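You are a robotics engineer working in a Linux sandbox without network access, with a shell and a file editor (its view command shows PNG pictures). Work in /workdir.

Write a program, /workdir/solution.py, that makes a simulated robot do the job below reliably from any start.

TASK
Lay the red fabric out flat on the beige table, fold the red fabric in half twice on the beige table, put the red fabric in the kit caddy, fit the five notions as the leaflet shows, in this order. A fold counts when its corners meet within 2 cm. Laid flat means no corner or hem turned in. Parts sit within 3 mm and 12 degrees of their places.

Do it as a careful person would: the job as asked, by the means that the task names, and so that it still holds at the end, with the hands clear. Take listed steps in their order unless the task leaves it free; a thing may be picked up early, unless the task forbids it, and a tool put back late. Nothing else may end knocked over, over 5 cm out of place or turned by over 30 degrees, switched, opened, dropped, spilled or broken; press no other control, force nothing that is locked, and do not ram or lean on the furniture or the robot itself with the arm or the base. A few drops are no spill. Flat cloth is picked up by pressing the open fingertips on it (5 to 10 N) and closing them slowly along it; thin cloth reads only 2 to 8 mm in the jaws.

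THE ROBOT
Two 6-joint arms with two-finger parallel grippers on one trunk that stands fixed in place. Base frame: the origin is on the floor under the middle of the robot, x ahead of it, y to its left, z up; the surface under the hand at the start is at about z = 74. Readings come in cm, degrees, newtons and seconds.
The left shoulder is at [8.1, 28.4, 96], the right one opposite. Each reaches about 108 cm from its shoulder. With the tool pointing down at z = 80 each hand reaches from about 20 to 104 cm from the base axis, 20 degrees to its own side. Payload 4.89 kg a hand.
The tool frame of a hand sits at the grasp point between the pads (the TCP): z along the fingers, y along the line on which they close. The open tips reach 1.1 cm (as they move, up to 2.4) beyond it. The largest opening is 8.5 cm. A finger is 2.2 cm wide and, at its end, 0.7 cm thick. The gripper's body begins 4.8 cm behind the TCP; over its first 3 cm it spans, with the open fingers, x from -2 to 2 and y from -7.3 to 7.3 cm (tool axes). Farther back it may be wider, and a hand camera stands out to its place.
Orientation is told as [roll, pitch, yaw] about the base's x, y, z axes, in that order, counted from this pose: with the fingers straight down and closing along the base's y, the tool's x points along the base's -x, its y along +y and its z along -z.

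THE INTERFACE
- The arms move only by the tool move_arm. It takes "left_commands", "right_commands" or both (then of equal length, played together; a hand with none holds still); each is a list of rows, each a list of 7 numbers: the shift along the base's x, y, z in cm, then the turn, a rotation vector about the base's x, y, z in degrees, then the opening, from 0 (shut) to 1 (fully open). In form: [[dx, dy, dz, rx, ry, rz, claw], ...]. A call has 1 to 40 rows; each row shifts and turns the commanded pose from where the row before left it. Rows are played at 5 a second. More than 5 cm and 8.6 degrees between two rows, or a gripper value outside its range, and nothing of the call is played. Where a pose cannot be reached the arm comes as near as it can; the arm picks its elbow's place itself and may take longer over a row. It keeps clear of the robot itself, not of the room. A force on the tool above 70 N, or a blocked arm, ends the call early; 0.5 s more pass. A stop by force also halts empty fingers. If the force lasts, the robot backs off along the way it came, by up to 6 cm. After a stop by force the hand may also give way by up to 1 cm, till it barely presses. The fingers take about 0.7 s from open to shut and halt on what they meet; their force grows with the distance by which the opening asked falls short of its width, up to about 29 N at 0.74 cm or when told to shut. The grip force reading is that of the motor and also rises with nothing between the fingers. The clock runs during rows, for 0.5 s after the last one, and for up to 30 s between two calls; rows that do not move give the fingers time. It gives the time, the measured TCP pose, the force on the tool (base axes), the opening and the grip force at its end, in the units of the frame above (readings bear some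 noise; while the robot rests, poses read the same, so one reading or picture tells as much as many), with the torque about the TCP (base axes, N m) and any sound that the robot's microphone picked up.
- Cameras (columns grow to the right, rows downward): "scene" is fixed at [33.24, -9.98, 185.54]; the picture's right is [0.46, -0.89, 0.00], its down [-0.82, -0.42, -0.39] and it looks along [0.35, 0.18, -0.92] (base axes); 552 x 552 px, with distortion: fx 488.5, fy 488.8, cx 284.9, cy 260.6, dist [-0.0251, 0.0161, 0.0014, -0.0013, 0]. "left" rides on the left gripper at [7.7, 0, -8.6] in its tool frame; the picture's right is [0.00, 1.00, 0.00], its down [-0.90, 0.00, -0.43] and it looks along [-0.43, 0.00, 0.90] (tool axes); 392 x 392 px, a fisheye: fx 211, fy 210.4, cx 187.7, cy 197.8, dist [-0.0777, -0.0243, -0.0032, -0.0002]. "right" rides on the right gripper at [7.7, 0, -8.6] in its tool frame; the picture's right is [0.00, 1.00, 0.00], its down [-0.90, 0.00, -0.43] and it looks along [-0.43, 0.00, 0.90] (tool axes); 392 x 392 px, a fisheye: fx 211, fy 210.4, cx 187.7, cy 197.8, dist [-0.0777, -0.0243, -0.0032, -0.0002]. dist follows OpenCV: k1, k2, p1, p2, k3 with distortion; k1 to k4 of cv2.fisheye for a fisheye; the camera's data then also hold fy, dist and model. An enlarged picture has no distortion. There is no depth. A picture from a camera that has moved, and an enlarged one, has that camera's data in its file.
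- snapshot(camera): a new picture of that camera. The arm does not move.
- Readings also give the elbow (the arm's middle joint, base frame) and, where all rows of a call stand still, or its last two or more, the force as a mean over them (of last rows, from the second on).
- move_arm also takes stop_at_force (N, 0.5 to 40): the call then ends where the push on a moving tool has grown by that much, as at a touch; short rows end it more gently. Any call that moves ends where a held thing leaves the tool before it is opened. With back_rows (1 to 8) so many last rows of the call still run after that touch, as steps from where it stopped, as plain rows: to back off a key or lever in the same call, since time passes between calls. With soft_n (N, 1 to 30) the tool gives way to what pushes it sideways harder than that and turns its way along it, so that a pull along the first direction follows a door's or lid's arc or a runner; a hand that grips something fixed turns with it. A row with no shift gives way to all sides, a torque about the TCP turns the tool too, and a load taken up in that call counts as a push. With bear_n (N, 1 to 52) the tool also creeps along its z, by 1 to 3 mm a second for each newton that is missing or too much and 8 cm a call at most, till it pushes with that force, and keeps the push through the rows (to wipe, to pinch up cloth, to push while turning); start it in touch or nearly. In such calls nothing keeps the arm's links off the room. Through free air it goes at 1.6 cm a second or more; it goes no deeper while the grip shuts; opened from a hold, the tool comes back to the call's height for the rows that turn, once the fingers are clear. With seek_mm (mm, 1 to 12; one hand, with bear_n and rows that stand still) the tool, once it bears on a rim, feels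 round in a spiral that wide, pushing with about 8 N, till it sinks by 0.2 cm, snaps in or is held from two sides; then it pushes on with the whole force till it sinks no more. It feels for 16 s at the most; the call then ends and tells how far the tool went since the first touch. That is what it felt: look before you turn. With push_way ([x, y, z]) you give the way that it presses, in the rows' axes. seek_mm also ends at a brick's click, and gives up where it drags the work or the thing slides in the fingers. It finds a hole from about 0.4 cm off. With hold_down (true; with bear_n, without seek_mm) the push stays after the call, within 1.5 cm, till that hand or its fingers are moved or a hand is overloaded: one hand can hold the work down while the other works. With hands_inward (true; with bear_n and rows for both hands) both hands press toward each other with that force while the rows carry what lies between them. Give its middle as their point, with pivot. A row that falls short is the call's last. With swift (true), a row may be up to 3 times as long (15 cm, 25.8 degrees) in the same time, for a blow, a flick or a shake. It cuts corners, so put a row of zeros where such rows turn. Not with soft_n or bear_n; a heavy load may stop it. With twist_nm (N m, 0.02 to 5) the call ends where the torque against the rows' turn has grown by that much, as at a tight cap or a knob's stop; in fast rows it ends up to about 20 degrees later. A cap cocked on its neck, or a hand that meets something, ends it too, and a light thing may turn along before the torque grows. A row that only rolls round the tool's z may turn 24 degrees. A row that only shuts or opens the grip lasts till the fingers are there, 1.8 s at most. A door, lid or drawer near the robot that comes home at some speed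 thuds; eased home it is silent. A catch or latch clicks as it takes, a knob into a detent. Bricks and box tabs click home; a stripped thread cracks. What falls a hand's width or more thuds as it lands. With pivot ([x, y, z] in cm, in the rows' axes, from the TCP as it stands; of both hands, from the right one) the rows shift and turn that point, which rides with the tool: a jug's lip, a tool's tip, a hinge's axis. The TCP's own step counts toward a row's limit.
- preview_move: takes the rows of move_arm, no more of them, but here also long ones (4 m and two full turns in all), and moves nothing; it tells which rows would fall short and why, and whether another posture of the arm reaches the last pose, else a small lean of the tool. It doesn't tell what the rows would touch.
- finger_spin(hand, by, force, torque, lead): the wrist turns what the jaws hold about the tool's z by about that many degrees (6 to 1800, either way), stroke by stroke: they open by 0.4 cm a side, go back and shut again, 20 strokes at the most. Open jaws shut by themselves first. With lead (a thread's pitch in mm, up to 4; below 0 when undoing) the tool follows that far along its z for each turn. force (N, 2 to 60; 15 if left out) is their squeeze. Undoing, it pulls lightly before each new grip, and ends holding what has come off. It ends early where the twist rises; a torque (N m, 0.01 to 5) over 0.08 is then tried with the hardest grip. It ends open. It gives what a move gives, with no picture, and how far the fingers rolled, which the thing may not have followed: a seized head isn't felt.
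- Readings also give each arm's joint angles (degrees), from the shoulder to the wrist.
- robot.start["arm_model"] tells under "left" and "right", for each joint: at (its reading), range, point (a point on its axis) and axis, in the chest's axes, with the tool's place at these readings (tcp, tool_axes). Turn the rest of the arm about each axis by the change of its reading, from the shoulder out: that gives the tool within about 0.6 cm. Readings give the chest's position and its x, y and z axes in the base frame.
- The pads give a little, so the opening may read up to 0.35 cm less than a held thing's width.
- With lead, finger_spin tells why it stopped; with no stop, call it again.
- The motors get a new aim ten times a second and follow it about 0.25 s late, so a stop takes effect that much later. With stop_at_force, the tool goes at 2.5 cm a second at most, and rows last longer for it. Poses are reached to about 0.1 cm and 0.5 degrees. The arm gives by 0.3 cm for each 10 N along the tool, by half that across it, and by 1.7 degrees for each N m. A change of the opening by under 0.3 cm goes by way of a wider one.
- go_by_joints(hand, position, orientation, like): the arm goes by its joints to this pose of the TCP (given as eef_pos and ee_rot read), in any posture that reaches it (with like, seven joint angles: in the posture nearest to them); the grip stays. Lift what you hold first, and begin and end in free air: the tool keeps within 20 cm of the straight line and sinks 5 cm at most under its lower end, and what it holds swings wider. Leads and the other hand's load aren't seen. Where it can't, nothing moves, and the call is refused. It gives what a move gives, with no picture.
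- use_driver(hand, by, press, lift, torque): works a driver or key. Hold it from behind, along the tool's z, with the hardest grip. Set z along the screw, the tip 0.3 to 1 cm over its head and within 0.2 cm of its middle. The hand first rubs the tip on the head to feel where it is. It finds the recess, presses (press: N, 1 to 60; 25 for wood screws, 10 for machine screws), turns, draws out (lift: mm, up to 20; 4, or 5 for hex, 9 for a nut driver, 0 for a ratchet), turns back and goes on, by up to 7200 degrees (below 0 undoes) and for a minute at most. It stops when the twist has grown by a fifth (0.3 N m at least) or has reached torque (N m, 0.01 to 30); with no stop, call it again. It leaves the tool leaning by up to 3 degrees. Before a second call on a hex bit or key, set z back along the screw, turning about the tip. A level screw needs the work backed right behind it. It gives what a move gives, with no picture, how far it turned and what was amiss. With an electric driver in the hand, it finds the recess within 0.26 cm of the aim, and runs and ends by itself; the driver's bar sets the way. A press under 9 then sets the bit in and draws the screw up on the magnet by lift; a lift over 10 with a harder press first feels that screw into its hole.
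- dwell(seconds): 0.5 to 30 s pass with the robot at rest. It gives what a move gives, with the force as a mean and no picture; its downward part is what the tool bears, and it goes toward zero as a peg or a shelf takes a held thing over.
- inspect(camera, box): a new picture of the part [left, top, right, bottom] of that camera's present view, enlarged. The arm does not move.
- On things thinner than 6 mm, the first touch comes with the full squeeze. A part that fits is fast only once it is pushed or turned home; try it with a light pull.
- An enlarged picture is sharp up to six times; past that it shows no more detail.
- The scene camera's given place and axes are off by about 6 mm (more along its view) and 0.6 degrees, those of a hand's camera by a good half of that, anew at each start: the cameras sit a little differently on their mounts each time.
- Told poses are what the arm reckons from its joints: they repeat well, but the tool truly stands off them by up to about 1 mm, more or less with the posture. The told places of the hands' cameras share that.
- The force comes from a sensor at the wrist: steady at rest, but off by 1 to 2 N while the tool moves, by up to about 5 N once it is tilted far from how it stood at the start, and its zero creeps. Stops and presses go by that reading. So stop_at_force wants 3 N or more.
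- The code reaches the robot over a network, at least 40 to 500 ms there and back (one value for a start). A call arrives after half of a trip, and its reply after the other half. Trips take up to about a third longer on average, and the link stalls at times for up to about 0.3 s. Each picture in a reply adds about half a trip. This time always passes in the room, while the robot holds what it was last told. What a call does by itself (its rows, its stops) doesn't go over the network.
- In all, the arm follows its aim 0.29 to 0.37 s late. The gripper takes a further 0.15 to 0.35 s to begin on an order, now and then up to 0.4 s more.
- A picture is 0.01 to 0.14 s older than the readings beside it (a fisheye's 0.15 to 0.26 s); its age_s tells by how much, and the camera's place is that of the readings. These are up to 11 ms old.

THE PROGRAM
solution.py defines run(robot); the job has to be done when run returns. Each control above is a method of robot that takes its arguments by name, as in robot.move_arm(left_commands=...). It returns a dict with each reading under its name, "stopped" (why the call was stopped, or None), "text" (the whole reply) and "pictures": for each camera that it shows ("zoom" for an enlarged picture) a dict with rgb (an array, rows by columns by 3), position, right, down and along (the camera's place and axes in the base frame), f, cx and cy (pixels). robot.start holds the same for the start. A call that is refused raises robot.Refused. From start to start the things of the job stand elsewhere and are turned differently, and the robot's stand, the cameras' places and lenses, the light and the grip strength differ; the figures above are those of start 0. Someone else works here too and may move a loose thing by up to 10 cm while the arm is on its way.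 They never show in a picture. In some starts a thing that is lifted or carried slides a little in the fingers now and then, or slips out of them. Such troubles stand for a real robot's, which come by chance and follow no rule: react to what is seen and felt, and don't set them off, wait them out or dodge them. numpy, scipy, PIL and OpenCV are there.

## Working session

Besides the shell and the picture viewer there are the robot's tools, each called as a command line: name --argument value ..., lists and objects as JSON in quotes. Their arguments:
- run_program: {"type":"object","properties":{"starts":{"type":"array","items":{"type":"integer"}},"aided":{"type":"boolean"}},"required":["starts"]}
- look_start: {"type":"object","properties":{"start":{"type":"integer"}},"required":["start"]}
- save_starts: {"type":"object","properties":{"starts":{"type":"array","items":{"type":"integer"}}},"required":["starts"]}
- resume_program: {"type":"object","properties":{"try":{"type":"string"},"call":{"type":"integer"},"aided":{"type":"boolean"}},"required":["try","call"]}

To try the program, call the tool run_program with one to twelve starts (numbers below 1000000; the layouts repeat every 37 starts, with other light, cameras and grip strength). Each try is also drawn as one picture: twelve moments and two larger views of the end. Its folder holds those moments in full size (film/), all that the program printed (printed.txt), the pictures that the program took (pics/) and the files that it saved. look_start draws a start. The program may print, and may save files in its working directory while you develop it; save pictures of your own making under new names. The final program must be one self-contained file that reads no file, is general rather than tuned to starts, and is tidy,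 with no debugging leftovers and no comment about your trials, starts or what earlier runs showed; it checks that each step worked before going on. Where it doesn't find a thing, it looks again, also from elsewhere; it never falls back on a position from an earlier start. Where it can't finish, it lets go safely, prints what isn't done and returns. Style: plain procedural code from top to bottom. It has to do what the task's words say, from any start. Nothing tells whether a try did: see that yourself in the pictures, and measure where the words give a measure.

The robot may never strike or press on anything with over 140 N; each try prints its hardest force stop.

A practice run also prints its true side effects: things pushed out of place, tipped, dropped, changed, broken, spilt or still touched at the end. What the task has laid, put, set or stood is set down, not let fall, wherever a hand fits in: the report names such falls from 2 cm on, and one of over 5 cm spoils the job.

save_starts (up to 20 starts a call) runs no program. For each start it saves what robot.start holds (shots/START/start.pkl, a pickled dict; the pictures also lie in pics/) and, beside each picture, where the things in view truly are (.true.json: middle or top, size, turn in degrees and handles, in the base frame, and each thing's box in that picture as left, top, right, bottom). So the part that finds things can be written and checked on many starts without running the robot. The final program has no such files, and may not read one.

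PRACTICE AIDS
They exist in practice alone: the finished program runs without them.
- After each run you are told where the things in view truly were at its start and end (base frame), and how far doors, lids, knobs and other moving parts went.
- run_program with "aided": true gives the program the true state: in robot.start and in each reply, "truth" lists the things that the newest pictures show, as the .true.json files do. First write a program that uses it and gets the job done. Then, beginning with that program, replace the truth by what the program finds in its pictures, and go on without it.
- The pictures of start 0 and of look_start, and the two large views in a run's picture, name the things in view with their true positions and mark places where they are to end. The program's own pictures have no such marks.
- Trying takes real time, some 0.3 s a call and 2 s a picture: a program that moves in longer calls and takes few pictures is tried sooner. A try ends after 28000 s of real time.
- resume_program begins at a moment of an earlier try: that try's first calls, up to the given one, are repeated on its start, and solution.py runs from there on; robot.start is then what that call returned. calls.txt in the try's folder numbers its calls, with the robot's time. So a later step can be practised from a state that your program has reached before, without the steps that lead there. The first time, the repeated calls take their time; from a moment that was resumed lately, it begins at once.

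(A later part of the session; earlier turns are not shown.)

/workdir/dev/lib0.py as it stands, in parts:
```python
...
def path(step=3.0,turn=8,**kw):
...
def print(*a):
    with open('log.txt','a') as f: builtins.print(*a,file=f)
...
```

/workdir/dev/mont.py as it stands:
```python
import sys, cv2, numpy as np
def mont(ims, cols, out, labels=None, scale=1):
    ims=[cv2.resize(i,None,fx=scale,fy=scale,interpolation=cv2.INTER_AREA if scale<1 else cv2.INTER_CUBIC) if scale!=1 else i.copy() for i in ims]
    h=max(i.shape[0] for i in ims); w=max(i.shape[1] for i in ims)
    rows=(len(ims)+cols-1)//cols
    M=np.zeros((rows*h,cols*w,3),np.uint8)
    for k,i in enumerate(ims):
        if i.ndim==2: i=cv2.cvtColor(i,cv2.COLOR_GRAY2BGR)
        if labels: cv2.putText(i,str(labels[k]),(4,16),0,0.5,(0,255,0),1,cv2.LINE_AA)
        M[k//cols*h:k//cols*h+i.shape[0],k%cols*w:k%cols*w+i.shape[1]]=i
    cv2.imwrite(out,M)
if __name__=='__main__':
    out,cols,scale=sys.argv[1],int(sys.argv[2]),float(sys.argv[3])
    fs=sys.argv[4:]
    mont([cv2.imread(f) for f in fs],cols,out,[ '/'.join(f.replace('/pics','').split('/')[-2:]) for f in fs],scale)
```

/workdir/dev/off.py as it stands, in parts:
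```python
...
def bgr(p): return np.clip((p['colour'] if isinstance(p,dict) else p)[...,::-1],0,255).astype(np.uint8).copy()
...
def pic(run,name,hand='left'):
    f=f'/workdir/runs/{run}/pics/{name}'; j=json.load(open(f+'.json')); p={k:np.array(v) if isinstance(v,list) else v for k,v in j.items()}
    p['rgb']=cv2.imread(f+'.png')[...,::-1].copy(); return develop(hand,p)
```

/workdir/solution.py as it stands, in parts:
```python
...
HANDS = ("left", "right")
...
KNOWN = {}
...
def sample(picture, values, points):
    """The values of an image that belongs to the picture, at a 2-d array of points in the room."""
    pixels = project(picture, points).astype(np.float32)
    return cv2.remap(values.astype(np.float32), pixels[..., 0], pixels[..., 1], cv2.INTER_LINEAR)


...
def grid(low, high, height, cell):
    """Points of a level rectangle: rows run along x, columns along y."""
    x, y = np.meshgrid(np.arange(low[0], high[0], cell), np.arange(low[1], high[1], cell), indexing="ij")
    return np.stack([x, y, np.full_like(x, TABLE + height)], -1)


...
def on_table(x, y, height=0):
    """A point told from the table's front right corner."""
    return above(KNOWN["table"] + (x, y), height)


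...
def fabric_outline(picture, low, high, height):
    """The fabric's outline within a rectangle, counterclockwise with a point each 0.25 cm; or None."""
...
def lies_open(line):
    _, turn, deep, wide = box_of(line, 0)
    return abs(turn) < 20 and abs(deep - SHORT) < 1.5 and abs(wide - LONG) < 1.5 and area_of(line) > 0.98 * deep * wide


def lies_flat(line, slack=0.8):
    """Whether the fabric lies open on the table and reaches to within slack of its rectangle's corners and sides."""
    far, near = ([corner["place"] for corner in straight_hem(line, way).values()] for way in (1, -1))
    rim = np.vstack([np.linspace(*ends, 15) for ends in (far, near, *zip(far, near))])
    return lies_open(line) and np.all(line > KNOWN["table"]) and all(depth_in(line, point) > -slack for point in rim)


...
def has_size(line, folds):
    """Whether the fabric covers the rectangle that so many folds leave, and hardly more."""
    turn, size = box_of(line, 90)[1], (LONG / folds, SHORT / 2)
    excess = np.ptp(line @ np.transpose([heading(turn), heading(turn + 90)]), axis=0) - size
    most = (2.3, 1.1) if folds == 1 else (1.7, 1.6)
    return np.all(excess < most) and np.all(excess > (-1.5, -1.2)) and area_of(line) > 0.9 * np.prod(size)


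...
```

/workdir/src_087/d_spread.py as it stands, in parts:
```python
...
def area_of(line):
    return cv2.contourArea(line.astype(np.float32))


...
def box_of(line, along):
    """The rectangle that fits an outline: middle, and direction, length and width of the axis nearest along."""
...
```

run_program --starts '[200,201,202,203,204,205,206,32,33,34,35,36]'

```text
start 200: the program ran to its end; ended at 866 s after 489 calls; force stops 0; side effects: none; picture: runs/087_start200/film.png
truly, at the start (base frame, cm): red fabric middle [64.2, -15.2, 76.4], its own corners [[71.9, -19.9, 74.6], [63.3, -3.7, 74.4], [65.9, -17.7, 77.8], [63.8, -30.3, 74.1]], 20% lying open; beige table top [91.5, 27.0, 74.0], turned 90.0 degrees; kit caddy top [80.3, 30.0, 75.1], turned -90.0 degrees; fabric glue pen middle [56.4, 20.7, 77.9], turned -10.0 degrees; round tape measure middle [55.8, 40.4, 75.4], turned -74.0 degrees; brass thimble middle [50.2, 33.3, 75.4], turned -89.0 degrees; pincushion middle [60.3, -2.2, 76.0], turned -180.0 degrees; chalk liner middle [59.2, 28.6, 77.3], turned -146.0 degrees; black class mat middle [71.0, 30.0, 74.1], turned -90.0 degrees; kit caddy middle [76.2, 30.0, 76.0], turned -90.0 degrees
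truly, at the end (base frame, cm): red fabric middle [80.5, 30.1, 75.6], its own corners [[73.2, 19.8, 75.6], [72.7, 19.4, 75.3], [73.3, 19.8, 75.4], [73.7, 19.2, 75.4]], 26% lying open; beige table top [91.5, 27.0, 74.0], turned 90.0 degrees; kit caddy top [80.4, 30.0, 75.1], turned -90.0 degrees; fabric glue pen middle [65.8, 26.9, 78.7], turned -10.0 degrees; round tape measure middle [65.7, 32.8, 76.2], turned 57.0 degrees; brass thimble middle [65.7, 18.9, 77.3], turned -89.0 degrees; pincushion middle [65.7, 39.9, 77.1], turned 166.0 degrees; chalk liner middle [65.7, 23.0, 78.1], turned -71.0 degrees; black class mat middle [71.0, 30.0, 74.1], turned -90.0 degrees; kit caddy middle [76.3, 30.0, 76.0], turned -90.0 degrees
The fabric is folded and in the caddy, and the five notions are fitted.

start 201: the program ran to its end; ended at 1537 s after 751 calls; force stops 0; side effects: none; picture: runs/087_start201/film.png
truly, at the start (base frame, cm): red fabric middle [83.6, -15.5, 76.2], its own corners [[88.9, -21.0, 76.0], [85.4, -6.0, 74.6], [80.5, -19.4, 79.1], [75.9, -30.0, 74.1]], 20% lying open; beige table top [101.5, 22.0, 74.0], turned 90.0 degrees; kit caddy top [90.3, 25.0, 75.1], turned -90.0 degrees; fabric glue pen middle [68.6, 48.8, 77.6], turned 111.0 degrees; round tape measure middle [65.0, 9.2, 75.3], turned -61.0 degrees; brass thimble middle [65.1, 40.6, 75.3], turned 125.0 degrees; pincushion middle [65.8, 17.9, 76.3], turned -90.0 degrees; chalk liner middle [78.6, -1.6, 77.0], turned -139.0 degrees; black class mat middle [81.0, 25.0, 74.1], turned -90.0 degrees; kit caddy middle [86.2, 25.0, 76.0], turned -90.0 degrees
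truly, at the end (base frame, cm): red fabric middle [91.7, 25.9, 75.7], its own corners [[83.7, 14.8, 75.2], [84.3, 15.9, 75.2], [84.4, 15.6, 75.1], [83.9, 15.2, 75.4]], 26% lying open; beige table top [101.5, 22.0, 74.0], turned 90.0 degrees; kit caddy top [90.6, 25.0, 75.1], turned -90.0 degrees; fabric glue pen middle [76.0, 21.9, 78.7], turned 111.0 degrees; round tape measure middle [76.0, 27.7, 76.2], turned -59.0 degrees; brass thimble middle [75.9, 13.9, 77.3], turned 113.0 degrees; pincushion middle [76.0, 34.7, 77.1], turned -90.0 degrees; chalk liner middle [75.9, 17.9, 78.1], turned -139.0 degrees; black class mat middle [81.0, 25.0, 74.1], turned -90.0 degrees; kit caddy middle [86.4, 25.0, 76.0], turned -90.0 degrees; leaflet middle [113.9, 7.1, 87.3], turned -92.0 degrees
The fabric is folded and in the caddy, and the five notions are fitted.

start 202: the program ran to its end; ended at 1446 s after 683 calls; force stops 0; side effects: none; picture: runs/087_start202/film.png
truly, at the start (base frame, cm): red fabric middle [78.4, -24.2, 76.4], its own corners [[87.4, -27.1, 75.1], [73.5, -16.4, 75.6], [82.8, -26.3, 77.5], [82.9, -38.8, 74.1]], 18% lying open; beige table top [96.5, 22.0, 74.0], turned 90.0 degrees; kit caddy top [85.3, 25.0, 75.1], turned -90.0 degrees; fabric glue pen middle [57.5, 11.3, 77.9], turned 66.0 degrees; round tape measure middle [57.6, 31.3, 75.4], turned -57.0 degrees; brass thimble middle [59.0, 53.5, 75.1], turned 107.0 degrees; pincushion middle [69.3, -4.4, 76.0], turned 141.0 degrees; chalk liner middle [61.6, 18.0, 77.3], turned -96.0 degrees; black class mat middle [76.0, 25.0, 74.1], turned -90.0 degrees; kit caddy middle [81.2, 25.0, 76.0], turned -90.0 degrees
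truly, at the end (base frame, cm): red fabric middle [85.7, 26.1, 75.6], its own corners [[78.3, 15.5, 75.7], [78.6, 15.2, 75.1], [79.2, 15.8, 75.2], [78.8, 15.4, 75.3]], 26% lying open; beige table top [96.5, 22.0, 74.0], turned 90.0 degrees; kit caddy top [85.4, 25.0, 75.1], turned -90.0 degrees; fabric glue pen middle [70.7, 21.9, 78.7], turned 66.0 degrees; round tape measure middle [70.7, 27.6, 76.2], turned -57.0 degrees; brass thimble middle [70.7, 14.1, 77.3], turned 113.0 degrees; pincushion middle [70.7, 34.7, 77.1], turned 142.0 degrees; chalk liner middle [70.8, 17.9, 78.1], turned -97.0 degrees; black class mat middle [76.0, 25.0, 74.1], turned -90.0 degrees; kit caddy middle [81.2, 25.0, 76.0], turned -90.0 degrees
The fabric is folded and in the caddy, and the five notions are fitted.

start 203: the program ran to its end; ended at 833 s after 468 calls; force stops 0; side effects: none; picture: runs/087_start203/film.png
truly, at the start (base frame, cm): red fabric middle [70.9, -16.6, 76.4], its own corners [[78.6, -19.9, 76.8], [71.7, -7.0, 74.1], [73.7, -17.5, 78.2], [72.2, -33.3, 74.2]], 20% lying open; beige table top [91.5, 27.0, 74.0], turned 90.0 degrees; kit caddy top [80.3, 30.0, 75.1], turned -90.0 degrees; fabric glue pen middle [52.4, 29.3, 77.9], turned 153.0 degrees; round tape measure middle [52.5, 35.4, 75.4], turned 122.0 degrees; brass thimble middle [55.6, 18.2, 75.4], turned -61.0 degrees; pincushion middle [62.1, 53.4, 76.0], turned -31.0 degrees; chalk liner middle [54.7, 23.4, 77.3], turned 71.0 degrees; black class mat middle [71.0, 30.0, 74.1], turned -90.0 degrees; kit caddy middle [76.2, 30.0, 76.0], turned -90.0 degrees
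truly, at the end (base frame, cm): red fabric middle [80.8, 30.2, 75.5], its own corners [[73.6, 19.8, 75.8], [73.3, 20.0, 75.3], [73.6, 20.0, 75.6], [73.8, 19.1, 75.5]], 26% lying open; beige table top [91.5, 27.0, 74.0], turned 90.0 degrees; kit caddy top [80.6, 30.0, 75.1], turned -90.0 degrees; fabric glue pen middle [66.0, 27.0, 78.7], turned 152.0 degrees; round tape measure middle [66.0, 32.7, 76.2], turned 123.0 degrees; brass thimble middle [66.0, 19.1, 77.3], turned -66.0 degrees; pincushion middle [66.0, 39.8, 77.1], turned -32.0 degrees; chalk liner middle [66.0, 22.9, 78.1], turned 70.0 degrees; black class mat middle [71.0, 30.0, 74.1], turned -90.0 degrees; kit caddy middle [76.4, 30.0, 76.0], turned -90.0 degrees
The fabric is folded and in the caddy, and the five notions are fitted.

start 204: the program ran to its end; ended at 843 s after 484 calls; force stops 0; side effects: none; picture: runs/087_start204/film.png
truly, at the start (base frame, cm): red fabric middle [67.3, -19.6, 76.2], its own corners [[74.5, -24.1, 75.7], [63.4, -9.4, 75.4], [68.3, -22.7, 78.7], [67.7, -35.6, 74.1]], 19% lying open; beige table top [86.5, 22.0, 74.0], turned 90.0 degrees; kit caddy top [75.3, 25.0, 75.1], turned -90.0 degrees; fabric glue pen middle [47.7, 25.4, 77.9], turned 9.0 degrees; round tape measure middle [59.5, 1.3, 75.1], turned -128.0 degrees; brass thimble middle [44.4, 18.9, 75.3], turned 121.0 degrees; pincushion middle [53.5, 44.7, 76.0], turned -54.0 degrees; chalk liner middle [47.9, 31.5, 77.3], turned -148.0 degrees; black class mat middle [66.0, 25.0, 74.1], turned -90.0 degrees; kit caddy middle [71.2, 25.0, 76.0], turned -90.0 degrees
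truly, at the end (base frame, cm): red fabric middle [75.5, 25.2, 75.5], its own corners [[67.8, 15.3, 75.6], [68.5, 14.4, 75.1], [68.5, 14.8, 75.3], [68.5, 13.9, 75.6]], 26% lying open; beige table top [86.5, 22.0, 74.0], turned 90.0 degrees; kit caddy top [75.4, 25.0, 75.1], turned -90.0 degrees; fabric glue pen middle [60.7, 22.0, 78.7], turned 9.0 degrees; round tape measure middle [60.7, 27.7, 76.2], turned -127.0 degrees; brass thimble middle [60.6, 14.1, 77.3], turned 110.0 degrees; pincushion middle [60.7, 34.9, 77.1], turned -54.0 degrees; chalk liner middle [60.7, 17.9, 78.1], turned -148.0 degrees; black class mat middle [66.0, 25.0, 74.1], turned -90.0 degrees; kit caddy middle [71.3, 25.0, 76.0], turned -90.0 degrees
The fabric is folded and in the caddy, and the five notions are fitted.

start 205: the program ran to its end; ended at 932 s after 517 calls; force stops 0; side effects: none; picture: runs/087_start205/film.png
truly, at the start (base frame, cm): red fabric middle [55.2, -18.9, 76.2], its own corners [[63.0, -24.6, 74.1], [63.0, -8.6, 77.0], [58.2, -21.0, 79.0], [46.9, -27.3, 74.1]], 21% lying open; beige table top [81.5, 17.0, 74.0], turned 90.0 degrees; kit caddy top [70.3, 20.0, 75.1], turned -90.0 degrees; fabric glue pen middle [41.9, 38.6, 75.0], turned -1.0 degrees; round tape measure middle [45.8, 25.8, 75.4], turned -90.0 degrees; brass thimble middle [59.0, 0.4, 75.1], turned 86.0 degrees; pincushion middle [51.4, -7.4, 76.0], turned 140.0 degrees; chalk liner middle [45.8, 17.0, 77.3], turned 114.0 degrees; kit caddy middle [66.2, 20.0, 76.0], turned -90.0 degrees; black class mat middle [61.0, 20.0, 74.1], turned -90.0 degrees; leaflet middle [95.5, -4.1, 87.3], turned -96.0 degrees
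truly, at the end (base frame, cm): red fabric middle [70.7, 20.2, 75.6], its own corners [[63.4, 10.1, 75.4], [63.6, 9.5, 75.1], [64.0, 9.8, 75.2], [63.7, 9.0, 75.4]], 25% lying open; beige table top [81.5, 17.0, 74.0], turned 90.0 degrees; kit caddy top [70.3, 20.0, 75.1], turned -90.0 degrees; fabric glue pen middle [55.7, 17.1, 78.7], turned -60.0 degrees; round tape measure middle [55.7, 22.7, 76.2], turned -90.0 degrees; brass thimble middle [55.7, 9.0, 77.3], turned 85.0 degrees; pincushion middle [55.7, 29.8, 77.1], turned 124.0 degrees; chalk liner middle [55.7, 12.8, 78.1], turned 114.0 degrees; black class mat middle [61.0, 20.0, 74.1], turned -90.0 degrees; kit caddy middle [66.2, 20.0, 76.0], turned -90.0 degrees
The fabric is folded and in the caddy, and the five notions are fitted.

start 206: the program ran to its end; ended at 1241 s after 677 calls; force stops 0; side effects: none; picture: runs/087_start206/film.png
truly, at the start (base frame, cm): red fabric middle [62.3, -6.4, 76.4], its own corners [[69.4, -11.3, 74.1], [65.4, 5.0, 75.5], [62.1, -10.0, 78.4], [60.3, -21.4, 74.1]], 19% lying open; beige table top [86.5, 32.0, 74.0], turned 90.0 degrees; kit caddy top [75.3, 35.0, 75.1], turned -90.0 degrees; fabric glue pen middle [56.8, 68.3, 77.6], turned 37.0 degrees; round tape measure middle [46.5, 34.7, 75.4], turned -25.0 degrees; brass thimble middle [45.5, 27.5, 75.4], turned -174.0 degrees; pincushion middle [57.2, 9.3, 76.0], turned -14.0 degrees; chalk liner middle [52.9, 17.4, 77.0], turned -66.0 degrees; kit caddy middle [71.2, 35.0, 76.0], turned -90.0 degrees; black class mat middle [66.0, 35.0, 74.1], turned -90.0 degrees
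truly, at the end (base frame, cm): red fabric middle [75.6, 35.1, 75.5], its own corners [[68.6, 25.3, 76.0], [68.3, 24.0, 75.1], [68.5, 24.0, 75.8], [69.6, 24.0, 75.6]], 26% lying open; beige table top [86.5, 32.0, 74.0], turned 90.0 degrees; kit caddy top [75.6, 34.9, 75.1], turned -90.0 degrees; fabric glue pen middle [61.0, 31.9, 78.7], turned 35.0 degrees; round tape measure middle [61.0, 37.7, 76.2], turned -26.0 degrees; brass thimble middle [61.0, 24.0, 77.3], turned -174.0 degrees; pincushion middle [61.1, 44.8, 77.1], turned 46.0 degrees; chalk liner middle [61.0, 27.9, 78.1], turned -66.0 degrees; black class mat middle [66.0, 35.0, 74.1], turned -90.0 degrees; kit caddy middle [71.5, 35.0, 76.0], turned -90.0 degrees
The fabric is folded and in the caddy, and the five notions are fitted.

start 32: the program ran to its end; ended at 1560 s after 684 calls; force stops 0; side effects: none; picture: runs/087_start32/film.png
truly, at the start (base frame, cm): red fabric middle [68.9, -16.4, 76.4], its own corners [[76.3, -20.8, 75.3], [64.8, -6.6, 75.1], [70.9, -20.5, 79.1], [75.0, -30.9, 74.5]], 19% lying open; beige table top [91.5, 27.0, 74.0], turned 90.0 degrees; kit caddy top [80.3, 30.0, 75.1], turned -90.0 degrees; fabric glue pen middle [52.9, 34.1, 77.9], turned 129.0 degrees; round tape measure middle [60.0, 54.0, 75.1], turned 151.0 degrees; brass thimble middle [56.3, 18.6, 75.4], turned -4.0 degrees; pincushion middle [58.0, 37.7, 76.3], turned -89.0 degrees; chalk liner middle [59.1, 30.7, 77.3], turned 24.0 degrees; kit caddy middle [76.2, 30.0, 76.0], turned -90.0 degrees; black class mat middle [71.0, 30.0, 74.1], turned -90.0 degrees
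truly, at the end (base frame, cm): red fabric middle [80.8, 29.9, 75.6], its own corners [[73.2, 19.5, 75.4], [73.2, 19.8, 75.4], [73.4, 18.9, 75.8], [73.8, 19.5, 75.5]], 26% lying open; beige table top [91.5, 27.0, 74.0], turned 90.0 degrees; kit caddy top [80.4, 30.0, 75.1], turned -90.0 degrees; fabric glue pen middle [65.8, 27.0, 78.7], turned 129.0 degrees; round tape measure middle [65.7, 32.7, 76.2], turned 150.0 degrees; brass thimble middle [65.8, 18.9, 77.3], turned -4.0 degrees; pincushion middle [65.8, 39.7, 77.1], turned -13.0 degrees; chalk liner middle [65.8, 22.8, 78.1], turned 100.0 degrees; black class mat middle [71.0, 30.0, 74.1], turned -90.0 degrees; kit caddy middle [76.3, 30.0, 76.0], turned -90.0 degrees
Spreading the fabric anew, as a pose is out of reach.
The fabric is folded and in the caddy, and the five notions are fitted.

start 33: the program ran to its end; ended at 986 s after 496 calls; force stops 0; side effects: none; picture: runs/087_start33/film.png
truly, at the start (base frame, cm): red fabric middle [73.8, -6.9, 76.2], its own corners [[79.7, -12.9, 74.6], [74.1, 2.5, 74.7], [73.4, -9.4, 77.7], [70.0, -22.3, 74.1]], 19% lying open; beige table top [96.5, 32.0, 74.0], turned 90.0 degrees; kit caddy top [85.3, 35.0, 75.1], turned -90.0 degrees; fabric glue pen middle [66.2, 5.7, 77.6], turned 86.0 degrees; round tape measure middle [60.8, 40.8, 75.4], turned -90.0 degrees; brass thimble middle [56.7, 32.0, 75.4], turned -170.0 degrees; pincushion middle [63.7, 15.0, 76.0], turned -99.0 degrees; chalk liner middle [62.3, 30.4, 77.3], turned -153.0 degrees; black class mat middle [76.0, 35.0, 74.1], turned -90.0 degrees; kit caddy middle [81.2, 35.0, 76.0], turned -90.0 degrees
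truly, at the end (base frame, cm): red fabric middle [85.8, 35.1, 75.6], its own corners [[78.1, 24.6, 75.6], [78.5, 24.4, 75.2], [79.0, 24.6, 75.4], [78.7, 23.8, 75.5]], 25% lying open; beige table top [96.5, 32.0, 74.0], turned 90.0 degrees; kit caddy top [85.4, 35.0, 75.1], turned -90.0 degrees; fabric glue pen middle [70.7, 32.0, 78.7], turned 86.0 degrees; round tape measure middle [70.6, 37.7, 76.2], turned -90.0 degrees; brass thimble middle [70.6, 24.1, 77.3], turned -148.0 degrees; pincushion middle [70.7, 44.9, 77.1], turned -100.0 degrees; chalk liner middle [70.6, 27.8, 78.1], turned -153.0 degrees; black class mat middle [76.0, 35.0, 74.1], turned -90.0 degrees; kit caddy middle [81.2, 35.0, 76.0], turned -90.0 degrees
The fabric is folded and in the caddy, and the five notions are fitted.

start 34: the program ran to its end; ended at 869 s after 470 calls; force stops 0; side effects: none; picture: runs/087_start34/film.png
truly, at the start (base frame, cm): red fabric middle [73.4, -6.5, 76.2], its own corners [[81.6, -9.3, 74.5], [70.5, 8.0, 74.1], [75.2, 1.6, 79.7], [70.4, -22.3, 74.1]], 24% lying open; beige table top [96.5, 37.0, 74.0], turned 90.0 degrees; kit caddy top [85.3, 40.0, 75.1], turned -90.0 degrees; fabric glue pen middle [67.6, 70.5, 77.6], turned 9.0 degrees; round tape measure middle [57.4, 48.8, 75.4], turned -176.0 degrees; brass thimble middle [64.5, 5.8, 75.1], turned 71.0 degrees; pincushion middle [57.0, 33.7, 76.3], turned 114.0 degrees; chalk liner middle [63.7, 52.2, 77.3], turned 138.0 degrees; black class mat middle [76.0, 40.0, 74.1], turned -90.0 degrees; kit caddy middle [81.2, 40.0, 76.0], turned -90.0 degrees
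truly, at the end (base frame, cm): red fabric middle [85.4, 40.0, 75.5], its own corners [[78.4, 30.1, 75.9], [78.1, 29.3, 75.2], [78.5, 29.7, 75.3], [79.3, 29.0, 75.8]], 26% lying open; beige table top [96.5, 37.0, 74.0], turned 90.0 degrees; kit caddy top [85.4, 40.0, 75.1], turned -90.0 degrees; fabric glue pen middle [70.7, 37.1, 78.7], turned 9.0 degrees; round tape measure middle [70.6, 42.7, 76.2], turned -166.0 degrees; brass thimble middle [70.6, 29.0, 77.3], turned -158.0 degrees; pincushion middle [70.7, 49.8, 77.1], turned 114.0 degrees; chalk liner middle [70.7, 33.0, 78.1], turned -162.0 degrees; black class mat middle [76.0, 40.0, 74.1], turned -90.0 degrees; kit caddy middle [81.2, 40.0, 76.0], turned -90.0 degrees
The fabric is folded and in the caddy, and the five notions are fitted.

start 35: the program ran to its end; ended at 1633 s after 781 calls; force stops 0; side effects: none; picture: runs/087_start35/film.png
truly, at the start (base frame, cm): red fabric middle [53.6, -18.2, 75.8], its own corners [[60.9, -23.5, 74.1], [59.7, -3.9, 74.1], [61.0, -14.7, 76.8], [45.6, -33.2, 74.1]], 25% lying open; beige table top [81.5, 17.0, 74.0], turned 90.0 degrees; kit caddy top [70.3, 20.0, 75.1], turned -90.0 degrees; fabric glue pen middle [48.1, 42.0, 77.6], turned 68.0 degrees; round tape measure middle [45.7, 29.8, 75.4], turned 105.0 degrees; brass thimble middle [57.0, -1.2, 75.1], turned 150.0 degrees; pincushion middle [41.3, 11.8, 76.3], turned -165.0 degrees; chalk liner middle [50.8, -6.6, 77.0], turned 173.0 degrees; kit caddy middle [66.2, 20.0, 76.0], turned -90.0 degrees; black class mat middle [61.0, 20.0, 74.1], turned -90.0 degrees
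truly, at the end (base frame, cm): red fabric middle [70.5, 20.2, 75.5], its own corners [[64.3, 9.3, 75.2], [63.3, 9.1, 75.9], [63.0, 10.0, 75.5], [63.4, 9.4, 75.1]], 27% lying open; beige table top [81.5, 17.0, 74.0], turned 90.0 degrees; kit caddy top [70.4, 20.0, 75.1], turned -90.0 degrees; fabric glue pen middle [55.6, 17.0, 78.7], turned 68.0 degrees; round tape measure middle [55.6, 22.8, 76.2], turned 105.0 degrees; brass thimble middle [55.7, 9.1, 77.3], turned 157.0 degrees; pincushion middle [55.6, 29.8, 77.1], turned -167.0 degrees; chalk liner middle [55.7, 13.0, 78.1], turned -53.0 degrees; black class mat middle [61.0, 20.0, 74.1], turned -90.0 degrees; kit caddy middle [66.2, 20.0, 76.0], turned -90.0 degrees
Spreading the fabric anew, as a pose is out of reach.
The fabric is folded and in the caddy, and the five notions are fitted.

start 36: the program ran to its end; ended at 1025 s after 502 calls; force stops 0; side effects: none; picture: runs/087_start36/film.png
truly, at the start (base frame, cm): red fabric middle [67.7, -1.3, 76.2], its own corners [[73.6, -6.8, 75.1], [69.0, 9.4, 75.2], [65.5, -5.4, 78.8], [62.0, -15.2, 74.1]], 19% lying open; beige table top [96.5, 37.0, 74.0], turned 90.0 degrees; kit caddy top [85.3, 40.0, 75.1], turned -90.0 degrees; fabric glue pen middle [63.3, 58.8, 75.0], turned 170.0 degrees; round tape measure middle [60.0, 15.7, 75.1], turned 145.0 degrees; brass thimble middle [58.1, 38.3, 75.4], turned 85.0 degrees; pincushion middle [74.6, 61.8, 76.0], turned 113.0 degrees; chalk liner middle [63.9, 28.0, 77.3], turned 115.0 degrees; black class mat middle [76.0, 40.0, 74.1], turned -90.0 degrees; kit caddy middle [81.2, 40.0, 76.0], turned -90.0 degrees
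truly, at the end (base frame, cm): red fabric middle [85.6, 40.1, 75.5], its own corners [[77.9, 29.5, 75.6], [78.0, 29.7, 75.1], [78.6, 29.6, 75.2], [78.3, 28.9, 75.3]], 26% lying open; beige table top [96.5, 37.0, 74.0], turned 90.0 degrees; kit caddy top [85.4, 40.0, 75.1], turned -90.0 degrees; fabric glue pen middle [70.8, 36.9, 78.7], turned 125.0 degrees; round tape measure middle [70.8, 42.6, 76.2], turned 146.0 degrees; brass thimble middle [70.8, 28.9, 77.3], turned 84.0 degrees; pincushion middle [70.8, 49.8, 77.1], turned 114.0 degrees; chalk liner middle [70.8, 32.8, 78.1], turned -170.0 degrees; black class mat middle [76.0, 40.0, 74.1], turned -90.0 degrees; kit caddy middle [81.2, 40.0, 76.0], turned -90.0 degrees; leaflet middle [111.0, 23.5, 87.3], turned -95.0 degrees
The fabric is folded and in the caddy, and the five notions are fitted.
```

```bash
cd /workdir; ls runs/087_start32 runs/087_start32/film | head -40; grep -n "seat=" src/b_scene.py | cut -c1-130; python3 - <<'E'
import numpy as np
C={200:[[73.2,19.8,75.6],[72.7,19.4,75.3],[73.3,19.8,75.4],[73.7,19.2,75.4]],201:[[83.7,14.8,75.2],[84.3,15.9,75.2],[84.4,15.6,75.1],[83.9,15.2,75.4]],202:[[78.3,15.5,75.7],[78.6,15.2,75.1],[79.2,15.8,75.2],[78.8,15.4,75.3]],203:[[73.6,19.8,75.8],[73.3,20.0,75.3],[73.6,20.0,75.6],[73.8,19.1,75.5]],204:[[67.8,15.3,75.6],[68.5,14.4,75.1],[68.5,14.8,75.3],[68.5,13.9,75.6]],205:[[63.4,10.1,75.4],[63.6,9.5,75.1],[64.0,9.8,75.2],[63.7,9.0,75.4]],206:[[68.6,25.3,76.0],[68.3,24.0,75.1],[68.5,24.0,75.8],[69.6,24.0,75.6]],32:[[73.2,19.5,75.4],[73.2,19.8,75.4],[73.4,18.9,75.8],[73.8,19.5,75.5]],33:[[78.1,24.6,75.6],[78.5,24.4,75.2],[79.0,24.6,75.4],[78.7,23.8,75.5]],34:[[78.4,30.1,75.9],[78.1,29.3,75.2],[78.5,29.7,75.3],[79.3,29.0,75.8]],35:[[64.3,9.3,75.2],[63.3,9.1,75.9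],[63.0,10.0,75.5],[63.4,9.4,75.1]],36:[[77.9,29.5,75.6],[78.0,29.7,75.1],[78.6,29.6,75.2],[78.3,28.9,75.3]]}
N={200:[80.4,30,65.8,26.9,65.7,32.8,65.7,18.9,65.7,39.9,65.7,23.0],201:[90.6,25,76,21.9,76,27.7,75.9,13.9,76,34.7,75.9,17.9],202:[85.4,25,70.7,21.9,70.7,27.6,70.7,14.1,70.7,34.7,70.8,17.9],203:[80.6,30,66,27,66,32.7,66,19.1,66,39.8,66,22.9],204:[75.4,25,60.7,22,60.7,27.7,60.6,14.1,60.7,34.9,60.7,17.9],205:[70.3,20,55.7,17.1,55.7,22.7,55.7,9,55.7,29.8,55.7,12.8],206:[75.6,34.9,61,31.9,61,37.7,61,24,61.1,44.8,61,27.9],32:[80.4,30,65.8,27,65.7,32.7,65.8,18.9,65.8,39.7,65.8,22.8],33:[85.4,35,70.7,32,70.6,37.7,70.6,24.1,70.7,44.9,70.6,27.8],34:[85.4,40,70.7,37.1,70.6,42.7,70.6,29,70.7,49.8,70.7,33],35:[70.4,20,55.6,17,55.6,22.8,55.7,9.1,55.6,29.8,55.7,13],36:[85.4,40,70.8,36.9,70.8,42.6,70.8,28.9,70.8,49.8,70.8,32.8]}
R={k:np.reshape(v,(6,2))[1:]-v[:2] for k,v in N.items()}; M=np.median(list(R.values()),0); print(M.round(2).tolist())
for k,c in C.items():
    c=np.array(c); print(k,'corners %.1f'%np.linalg.norm(c[:,None]-c,axis=2).max(),'notions %.2f'%np.linalg.norm(R[k]-M,axis=1).max())
E
python3 - <<'E'
import cv2,glob,numpy as np
print(cv2.imread('/workdir/runs/087_start35/film.png').shape)
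E
```

```text
runs/087_start32:
calls.txt
film
film.png
pics
printed.txt
solution.py

runs/087_start32/film:
00_0s.png
01_38s.png
02_90s.png
03_156s.png
04_244s.png
05_342s.png
06_532s.png
07_745s.png
08_934s.png
09_1093s.png
10_1349s.png
11_1560s.png
18:    "tape measure": dict(seat=2.7, radius=2.5, height=2.2, grip=1.15,
20:    "pincushion": dict(seat=9.8, radius=2.4, height=4.1, grip=1.2,
22:    "chalk liner": dict(seat=-7.1, radius=0.75, height=6.0, grip=2.6, barrel=4.0, on_wood=(235, 40, 0.12),
24:    "glue pen": dict(seat=-3.0, radius=1.0, height=7.2, grip=3.4, barrel=5.0, on_wood=(297, 45, 0.17),
26:    "thimble": dict(seat=-11.0, radius=1.0, height=2.3, grip=0.45,
[[-14.6, -3.0], [-14.7, 2.7], [-14.7, -10.95], [-14.65, 9.8], [-14.65, -7.1]]
200 corners 1.0 notions 0.15
201 corners 1.3 notions 0.15
202 corners 1.1 notions 0.14
203 corners 1.0 notions 0.11
204 corners 1.6 notions 0.11
205 corners 1.1 notions 0.11
206 corners 1.7 notions 0.18
32 corners 1.0 notions 0.18
33 corners 1.0 notions 0.18
34 corners 1.4 notions 0.14
35 corners 1.5 notions 0.20
36 corners 0.9 notions 0.18
(1000, 1280, 3)
```

View /workdir/runs/087_start35/film.png

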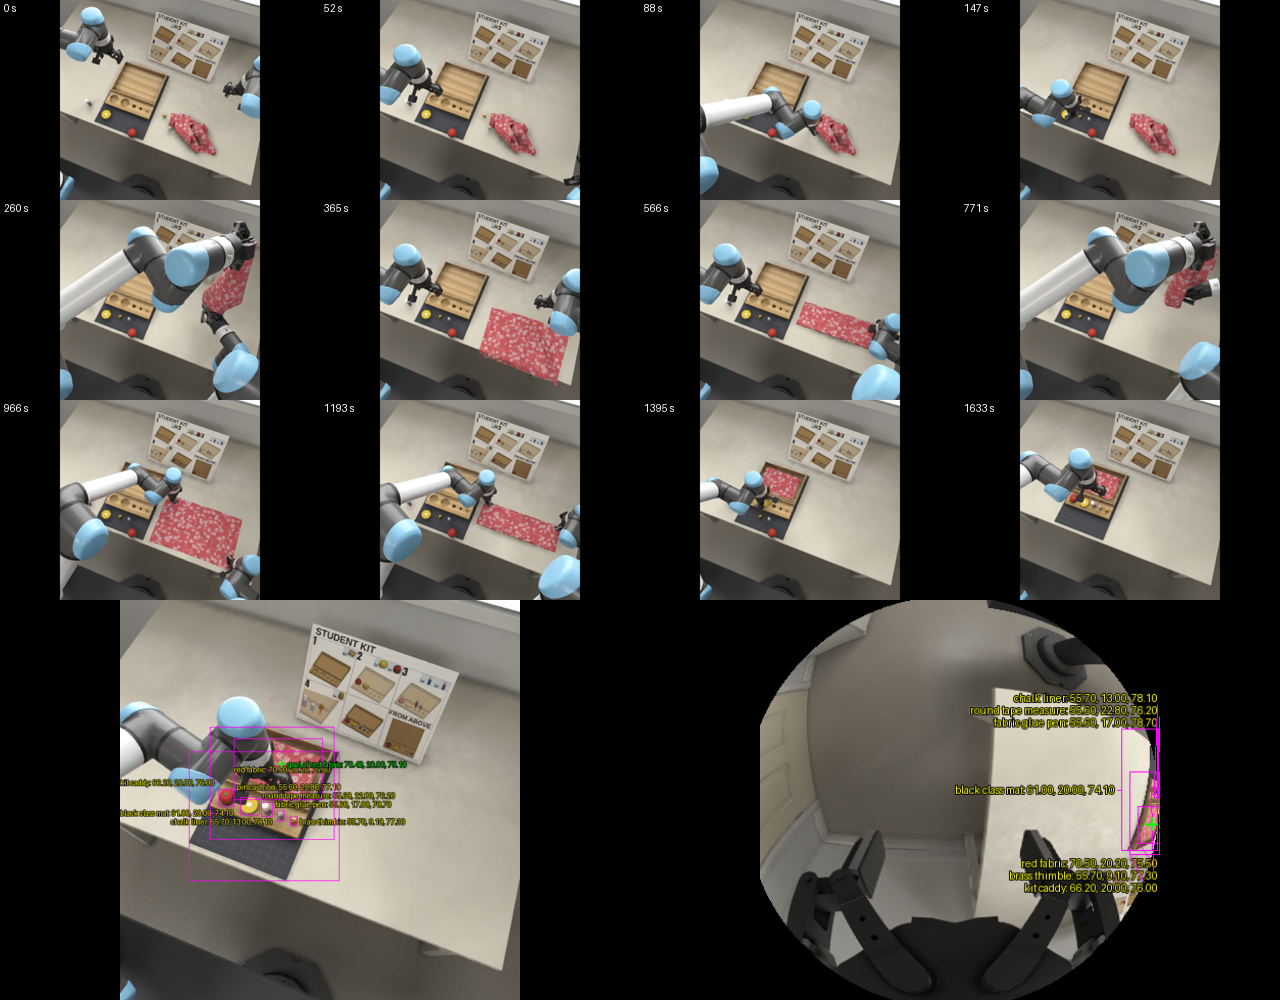

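```bash
cd /workdir/dev; ls ../runs/087_start35/pics | sed -n '1,6p;100,104p'; cat > fin.py <<'E'
from off import *
TT={200:(91.5,27),201:(101.5,22),202:(96.5,22),203:(91.5,27),204:(86.5,22),205:(81.5,17),206:(86.5,32),32:(91.5,27),33:(96.5,32),34:(96.5,37),35:(81.5,17),36:(96.5,37)}
A=[];B=[];lab=[]
for s,t in TT.items():
    run='087_start%d'%s; T=KNOWN['table']=np.array(t)-(43,71.85); KNOWN['mount']={h:np.zeros(6) for h in HANDS}; KNOWN['cast']={}
    names=sorted(os.path.basename(f)[:-4] for f in glob.glob(f'/workdir/runs/{run}/pics/*.png'))
    for h in HANDS:
        px=cv2.imread(f'/workdir/runs/{run}/pics/'+[n for n in names if n.endswith(h)][0]+'.png')[...,::-1].reshape(-1,3).astype(float)
        g=px[(px.max(1)>60)&(px.max(1)<240)&(px.min(1)>.7*px.max(1))]; KNOWN['cast'][h]=np.median(g/g.mean(1,keepdims=True),0)
    seq=''; flat=tray=None
    for n in names:
        h=n.split('_')[-1]
        if h not in HANDS: continue
        p=pic(run,n,h)
        if p['along'][2]>-0.75: continue
        if p['position'][2]>107 and abs(p['position'][1]-T[1]-28)<10 and abs(p['position'][0]-T[0]-14)<6:
            l=fabric_outline(p,on_table(-8,-8),on_table(48,66),0.3)
            if l is None: continue
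            c='F' if lies_flat(l) else 'o' if lies_open(l) else '1' if has_size(l,1) else '2' if has_size(l,2) else '.'
            seq+=c
            if c=='F': flat=p
        elif 101<p['position'][2]<109 and abs(p['position'][1]-T[1]-75)<4 and seq.count('2'): tray=p; seq+='T'
    print(s,seq)
    A.append(bgr(sample(flat,flat['rgb'],grid(T+(-2,1),T+(36,55),0.3,0.25)))); lab.append(str(s))
    B.append(bgr(sample(tray,tray['rgb'],grid(T+(20.6,58.8),T+(43.39,91.19),1.8,0.15))))
mont(A+B,6,'/workdir/v/a.png',lab+lab)
E
python3 fin.py; cd ..; cmp solution.py runs/087_start36/solution.py && echo same; cat runs/087_start*/printed.txt | sort | uniq -c; grep -n -iE "debug|trial|start [0-9]|open\(|pickle|truth" solution.py; grep -il "left the tool\|thud" runs/087_*/calls.txt; tail -3 runs/087_start35/calls.txt | cut -c1-200
```

```text
000_left.json
000_left.png
000_right.json
000_right.png
000_scene.json
000_scene.png
358_right.png
368_left.json
368_left.png
371_left.json
371_left.png
200 ...FFo11122.TT
201 ...FFo111...o11122.TT
202 ....FFo1112222.FFo111222..TT
203 ...FFo11122.TT
204 ...FFo11122.TT
205 ..oFFo11122.TT
206 ....FFo1111..Fo11122.TT
32 ...FF.111222..FFo11122.TT
33 ....FFo11122.TT
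34 ...FFo11122.TT
35 ......o111222....o...11122.TT
same
      2 Spreading the fabric anew, as a pose is out of reach.
     12 The fabric is folded and in the caddy, and the five notions are fitted.
1220:def lies_open(line):
1229:    return lies_open(line) and np.all(line > KNOWN["table"]) and all(depth_in(line, point) > -slack for point in rim)
1240:        if lies_open(line):
779 1629.9 s inspect
780 1632.3 s move_arm
781 1633.3 s move_armTraceback (most recent call last):
  File "/workdir/dev/fin.py", line 24, in <module>
    A.append(bgr(sample(flat,flat['rgb'],grid(T+(-2,1),T+(36,55),0.3,0.25)))); lab.append(str(s))
                             ~~~~^^^^^^^
TypeError: 'NoneType' object is not subscriptable
```

View /workdir/v/a.png

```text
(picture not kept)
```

```bash
cd /workdir/dev; python3 - <<'E'
s=open('fin.py').read()
s=s.replace("seq=''; flat","seq=''; V=[]; flat").replace("if c=='F': flat=p","V.append((p,l))")
s=s.replace("    print(s,seq)","    i=[k for k in range(1,len(seq)) if seq[k]=='1' and area_of(V[k-1][1])>1100][-1]; flat,l=V[i-2]; print(s,seq,np.array(box_of(l,0)[1:]),'%.3f'%(area_of(l)/np.prod(box_of(l,0)[2:])))")
open('fin.py','w').write(s)
E
python3 fin.py; grep -n "mount" ../src/b_scene.py
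```

```text
200 ...FFo11122.TT [ 0.16 28.92 44.59] 1.018
201 ...FFo111...o11122.TT [ 0.37 28.89 44.43] 1.017
202 ....FFo1112222.FFo111222..TT [-0.14 29.09 45.02] 1.016
203 ...FFo11122.TT [-0.33 29.4  45.56] 1.015
204 ...FFo11122.TT [ 0.75 29.13 45.14] 1.017
205 ..oFFo11122.TT [ 0.45 29.83 45.96] 1.016
206 ....FFo1111..Fo11122.TT [-0.87 28.75 44.68] 1.016
32 ...FF.111222..FFo11122.TT [ 0.63 28.7  44.56] 1.017
33 ....FFo11122.TT [ 0.52 29.43 45.23] 1.016
34 ...FFo11122.TT [-0.57 28.91 44.84] 1.016
35 ......o111222....o...11122.TT [ 0.13 28.46 44.23] 1.016
36 ....FoFo111122.TT [ 0.39 29.78 45.86] 1.015
73:def fit_edges(pictures, edges, pose, mount, spans, calibrate=False):
74:    """Refine a thing's pose, and on request the camera's mount, till its edges lie on those seen.
76:    Gives the pose, the mount and the share of edge points in view that fit.
79:        seen = [np.sum((project(mounted(picture, guess[3:]), placed(guess, points)) - pixels) * across, 1)
81:        return np.concatenate([*seen, guess[:3] - pose, (guess[3:] - mount) * (1 if calibrate else 1000)])
83:    guess = np.array([*pose, *mount], float)
85:        matches = [match_edges(mounted(picture, guess[3:]), edges, guess, span) for picture in pictures]
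117:    """Find the caddy with the left camera; on request, look from more sides to learn the camera's mount."""
132:        pose, mount, share = fit_edges(pictures, caddy_edges(hidden), pose, KNOWN["mount"]["left"],
135:            KNOWN["caddy"], KNOWN["mount"]["left"] = pose, mount
152:    """Find the table's front and right edges, and learn the right camera's mount from them."""
161:        pose, mount, share = fit_edges(pictures, table_edges(), pose, np.zeros(6), (2, 1.2, 0.6, 0.3), True)
163:            KNOWN["table"], KNOWN["mount"]["right"] = pose[:2], mount
```

View /workdir/v/a.png

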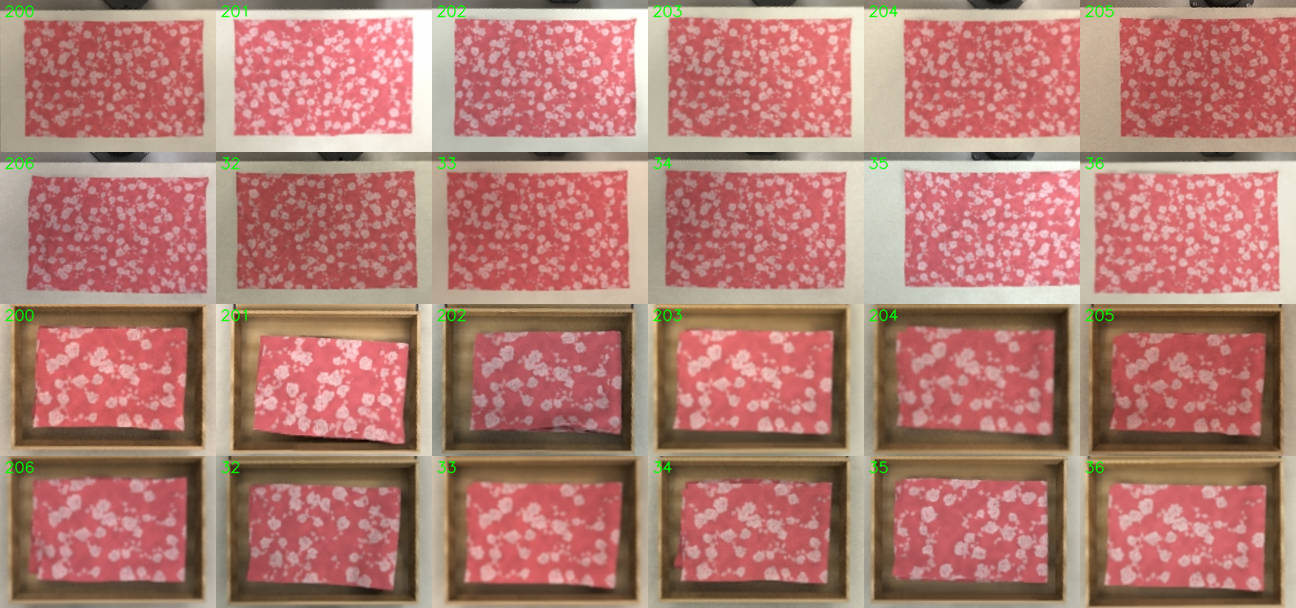

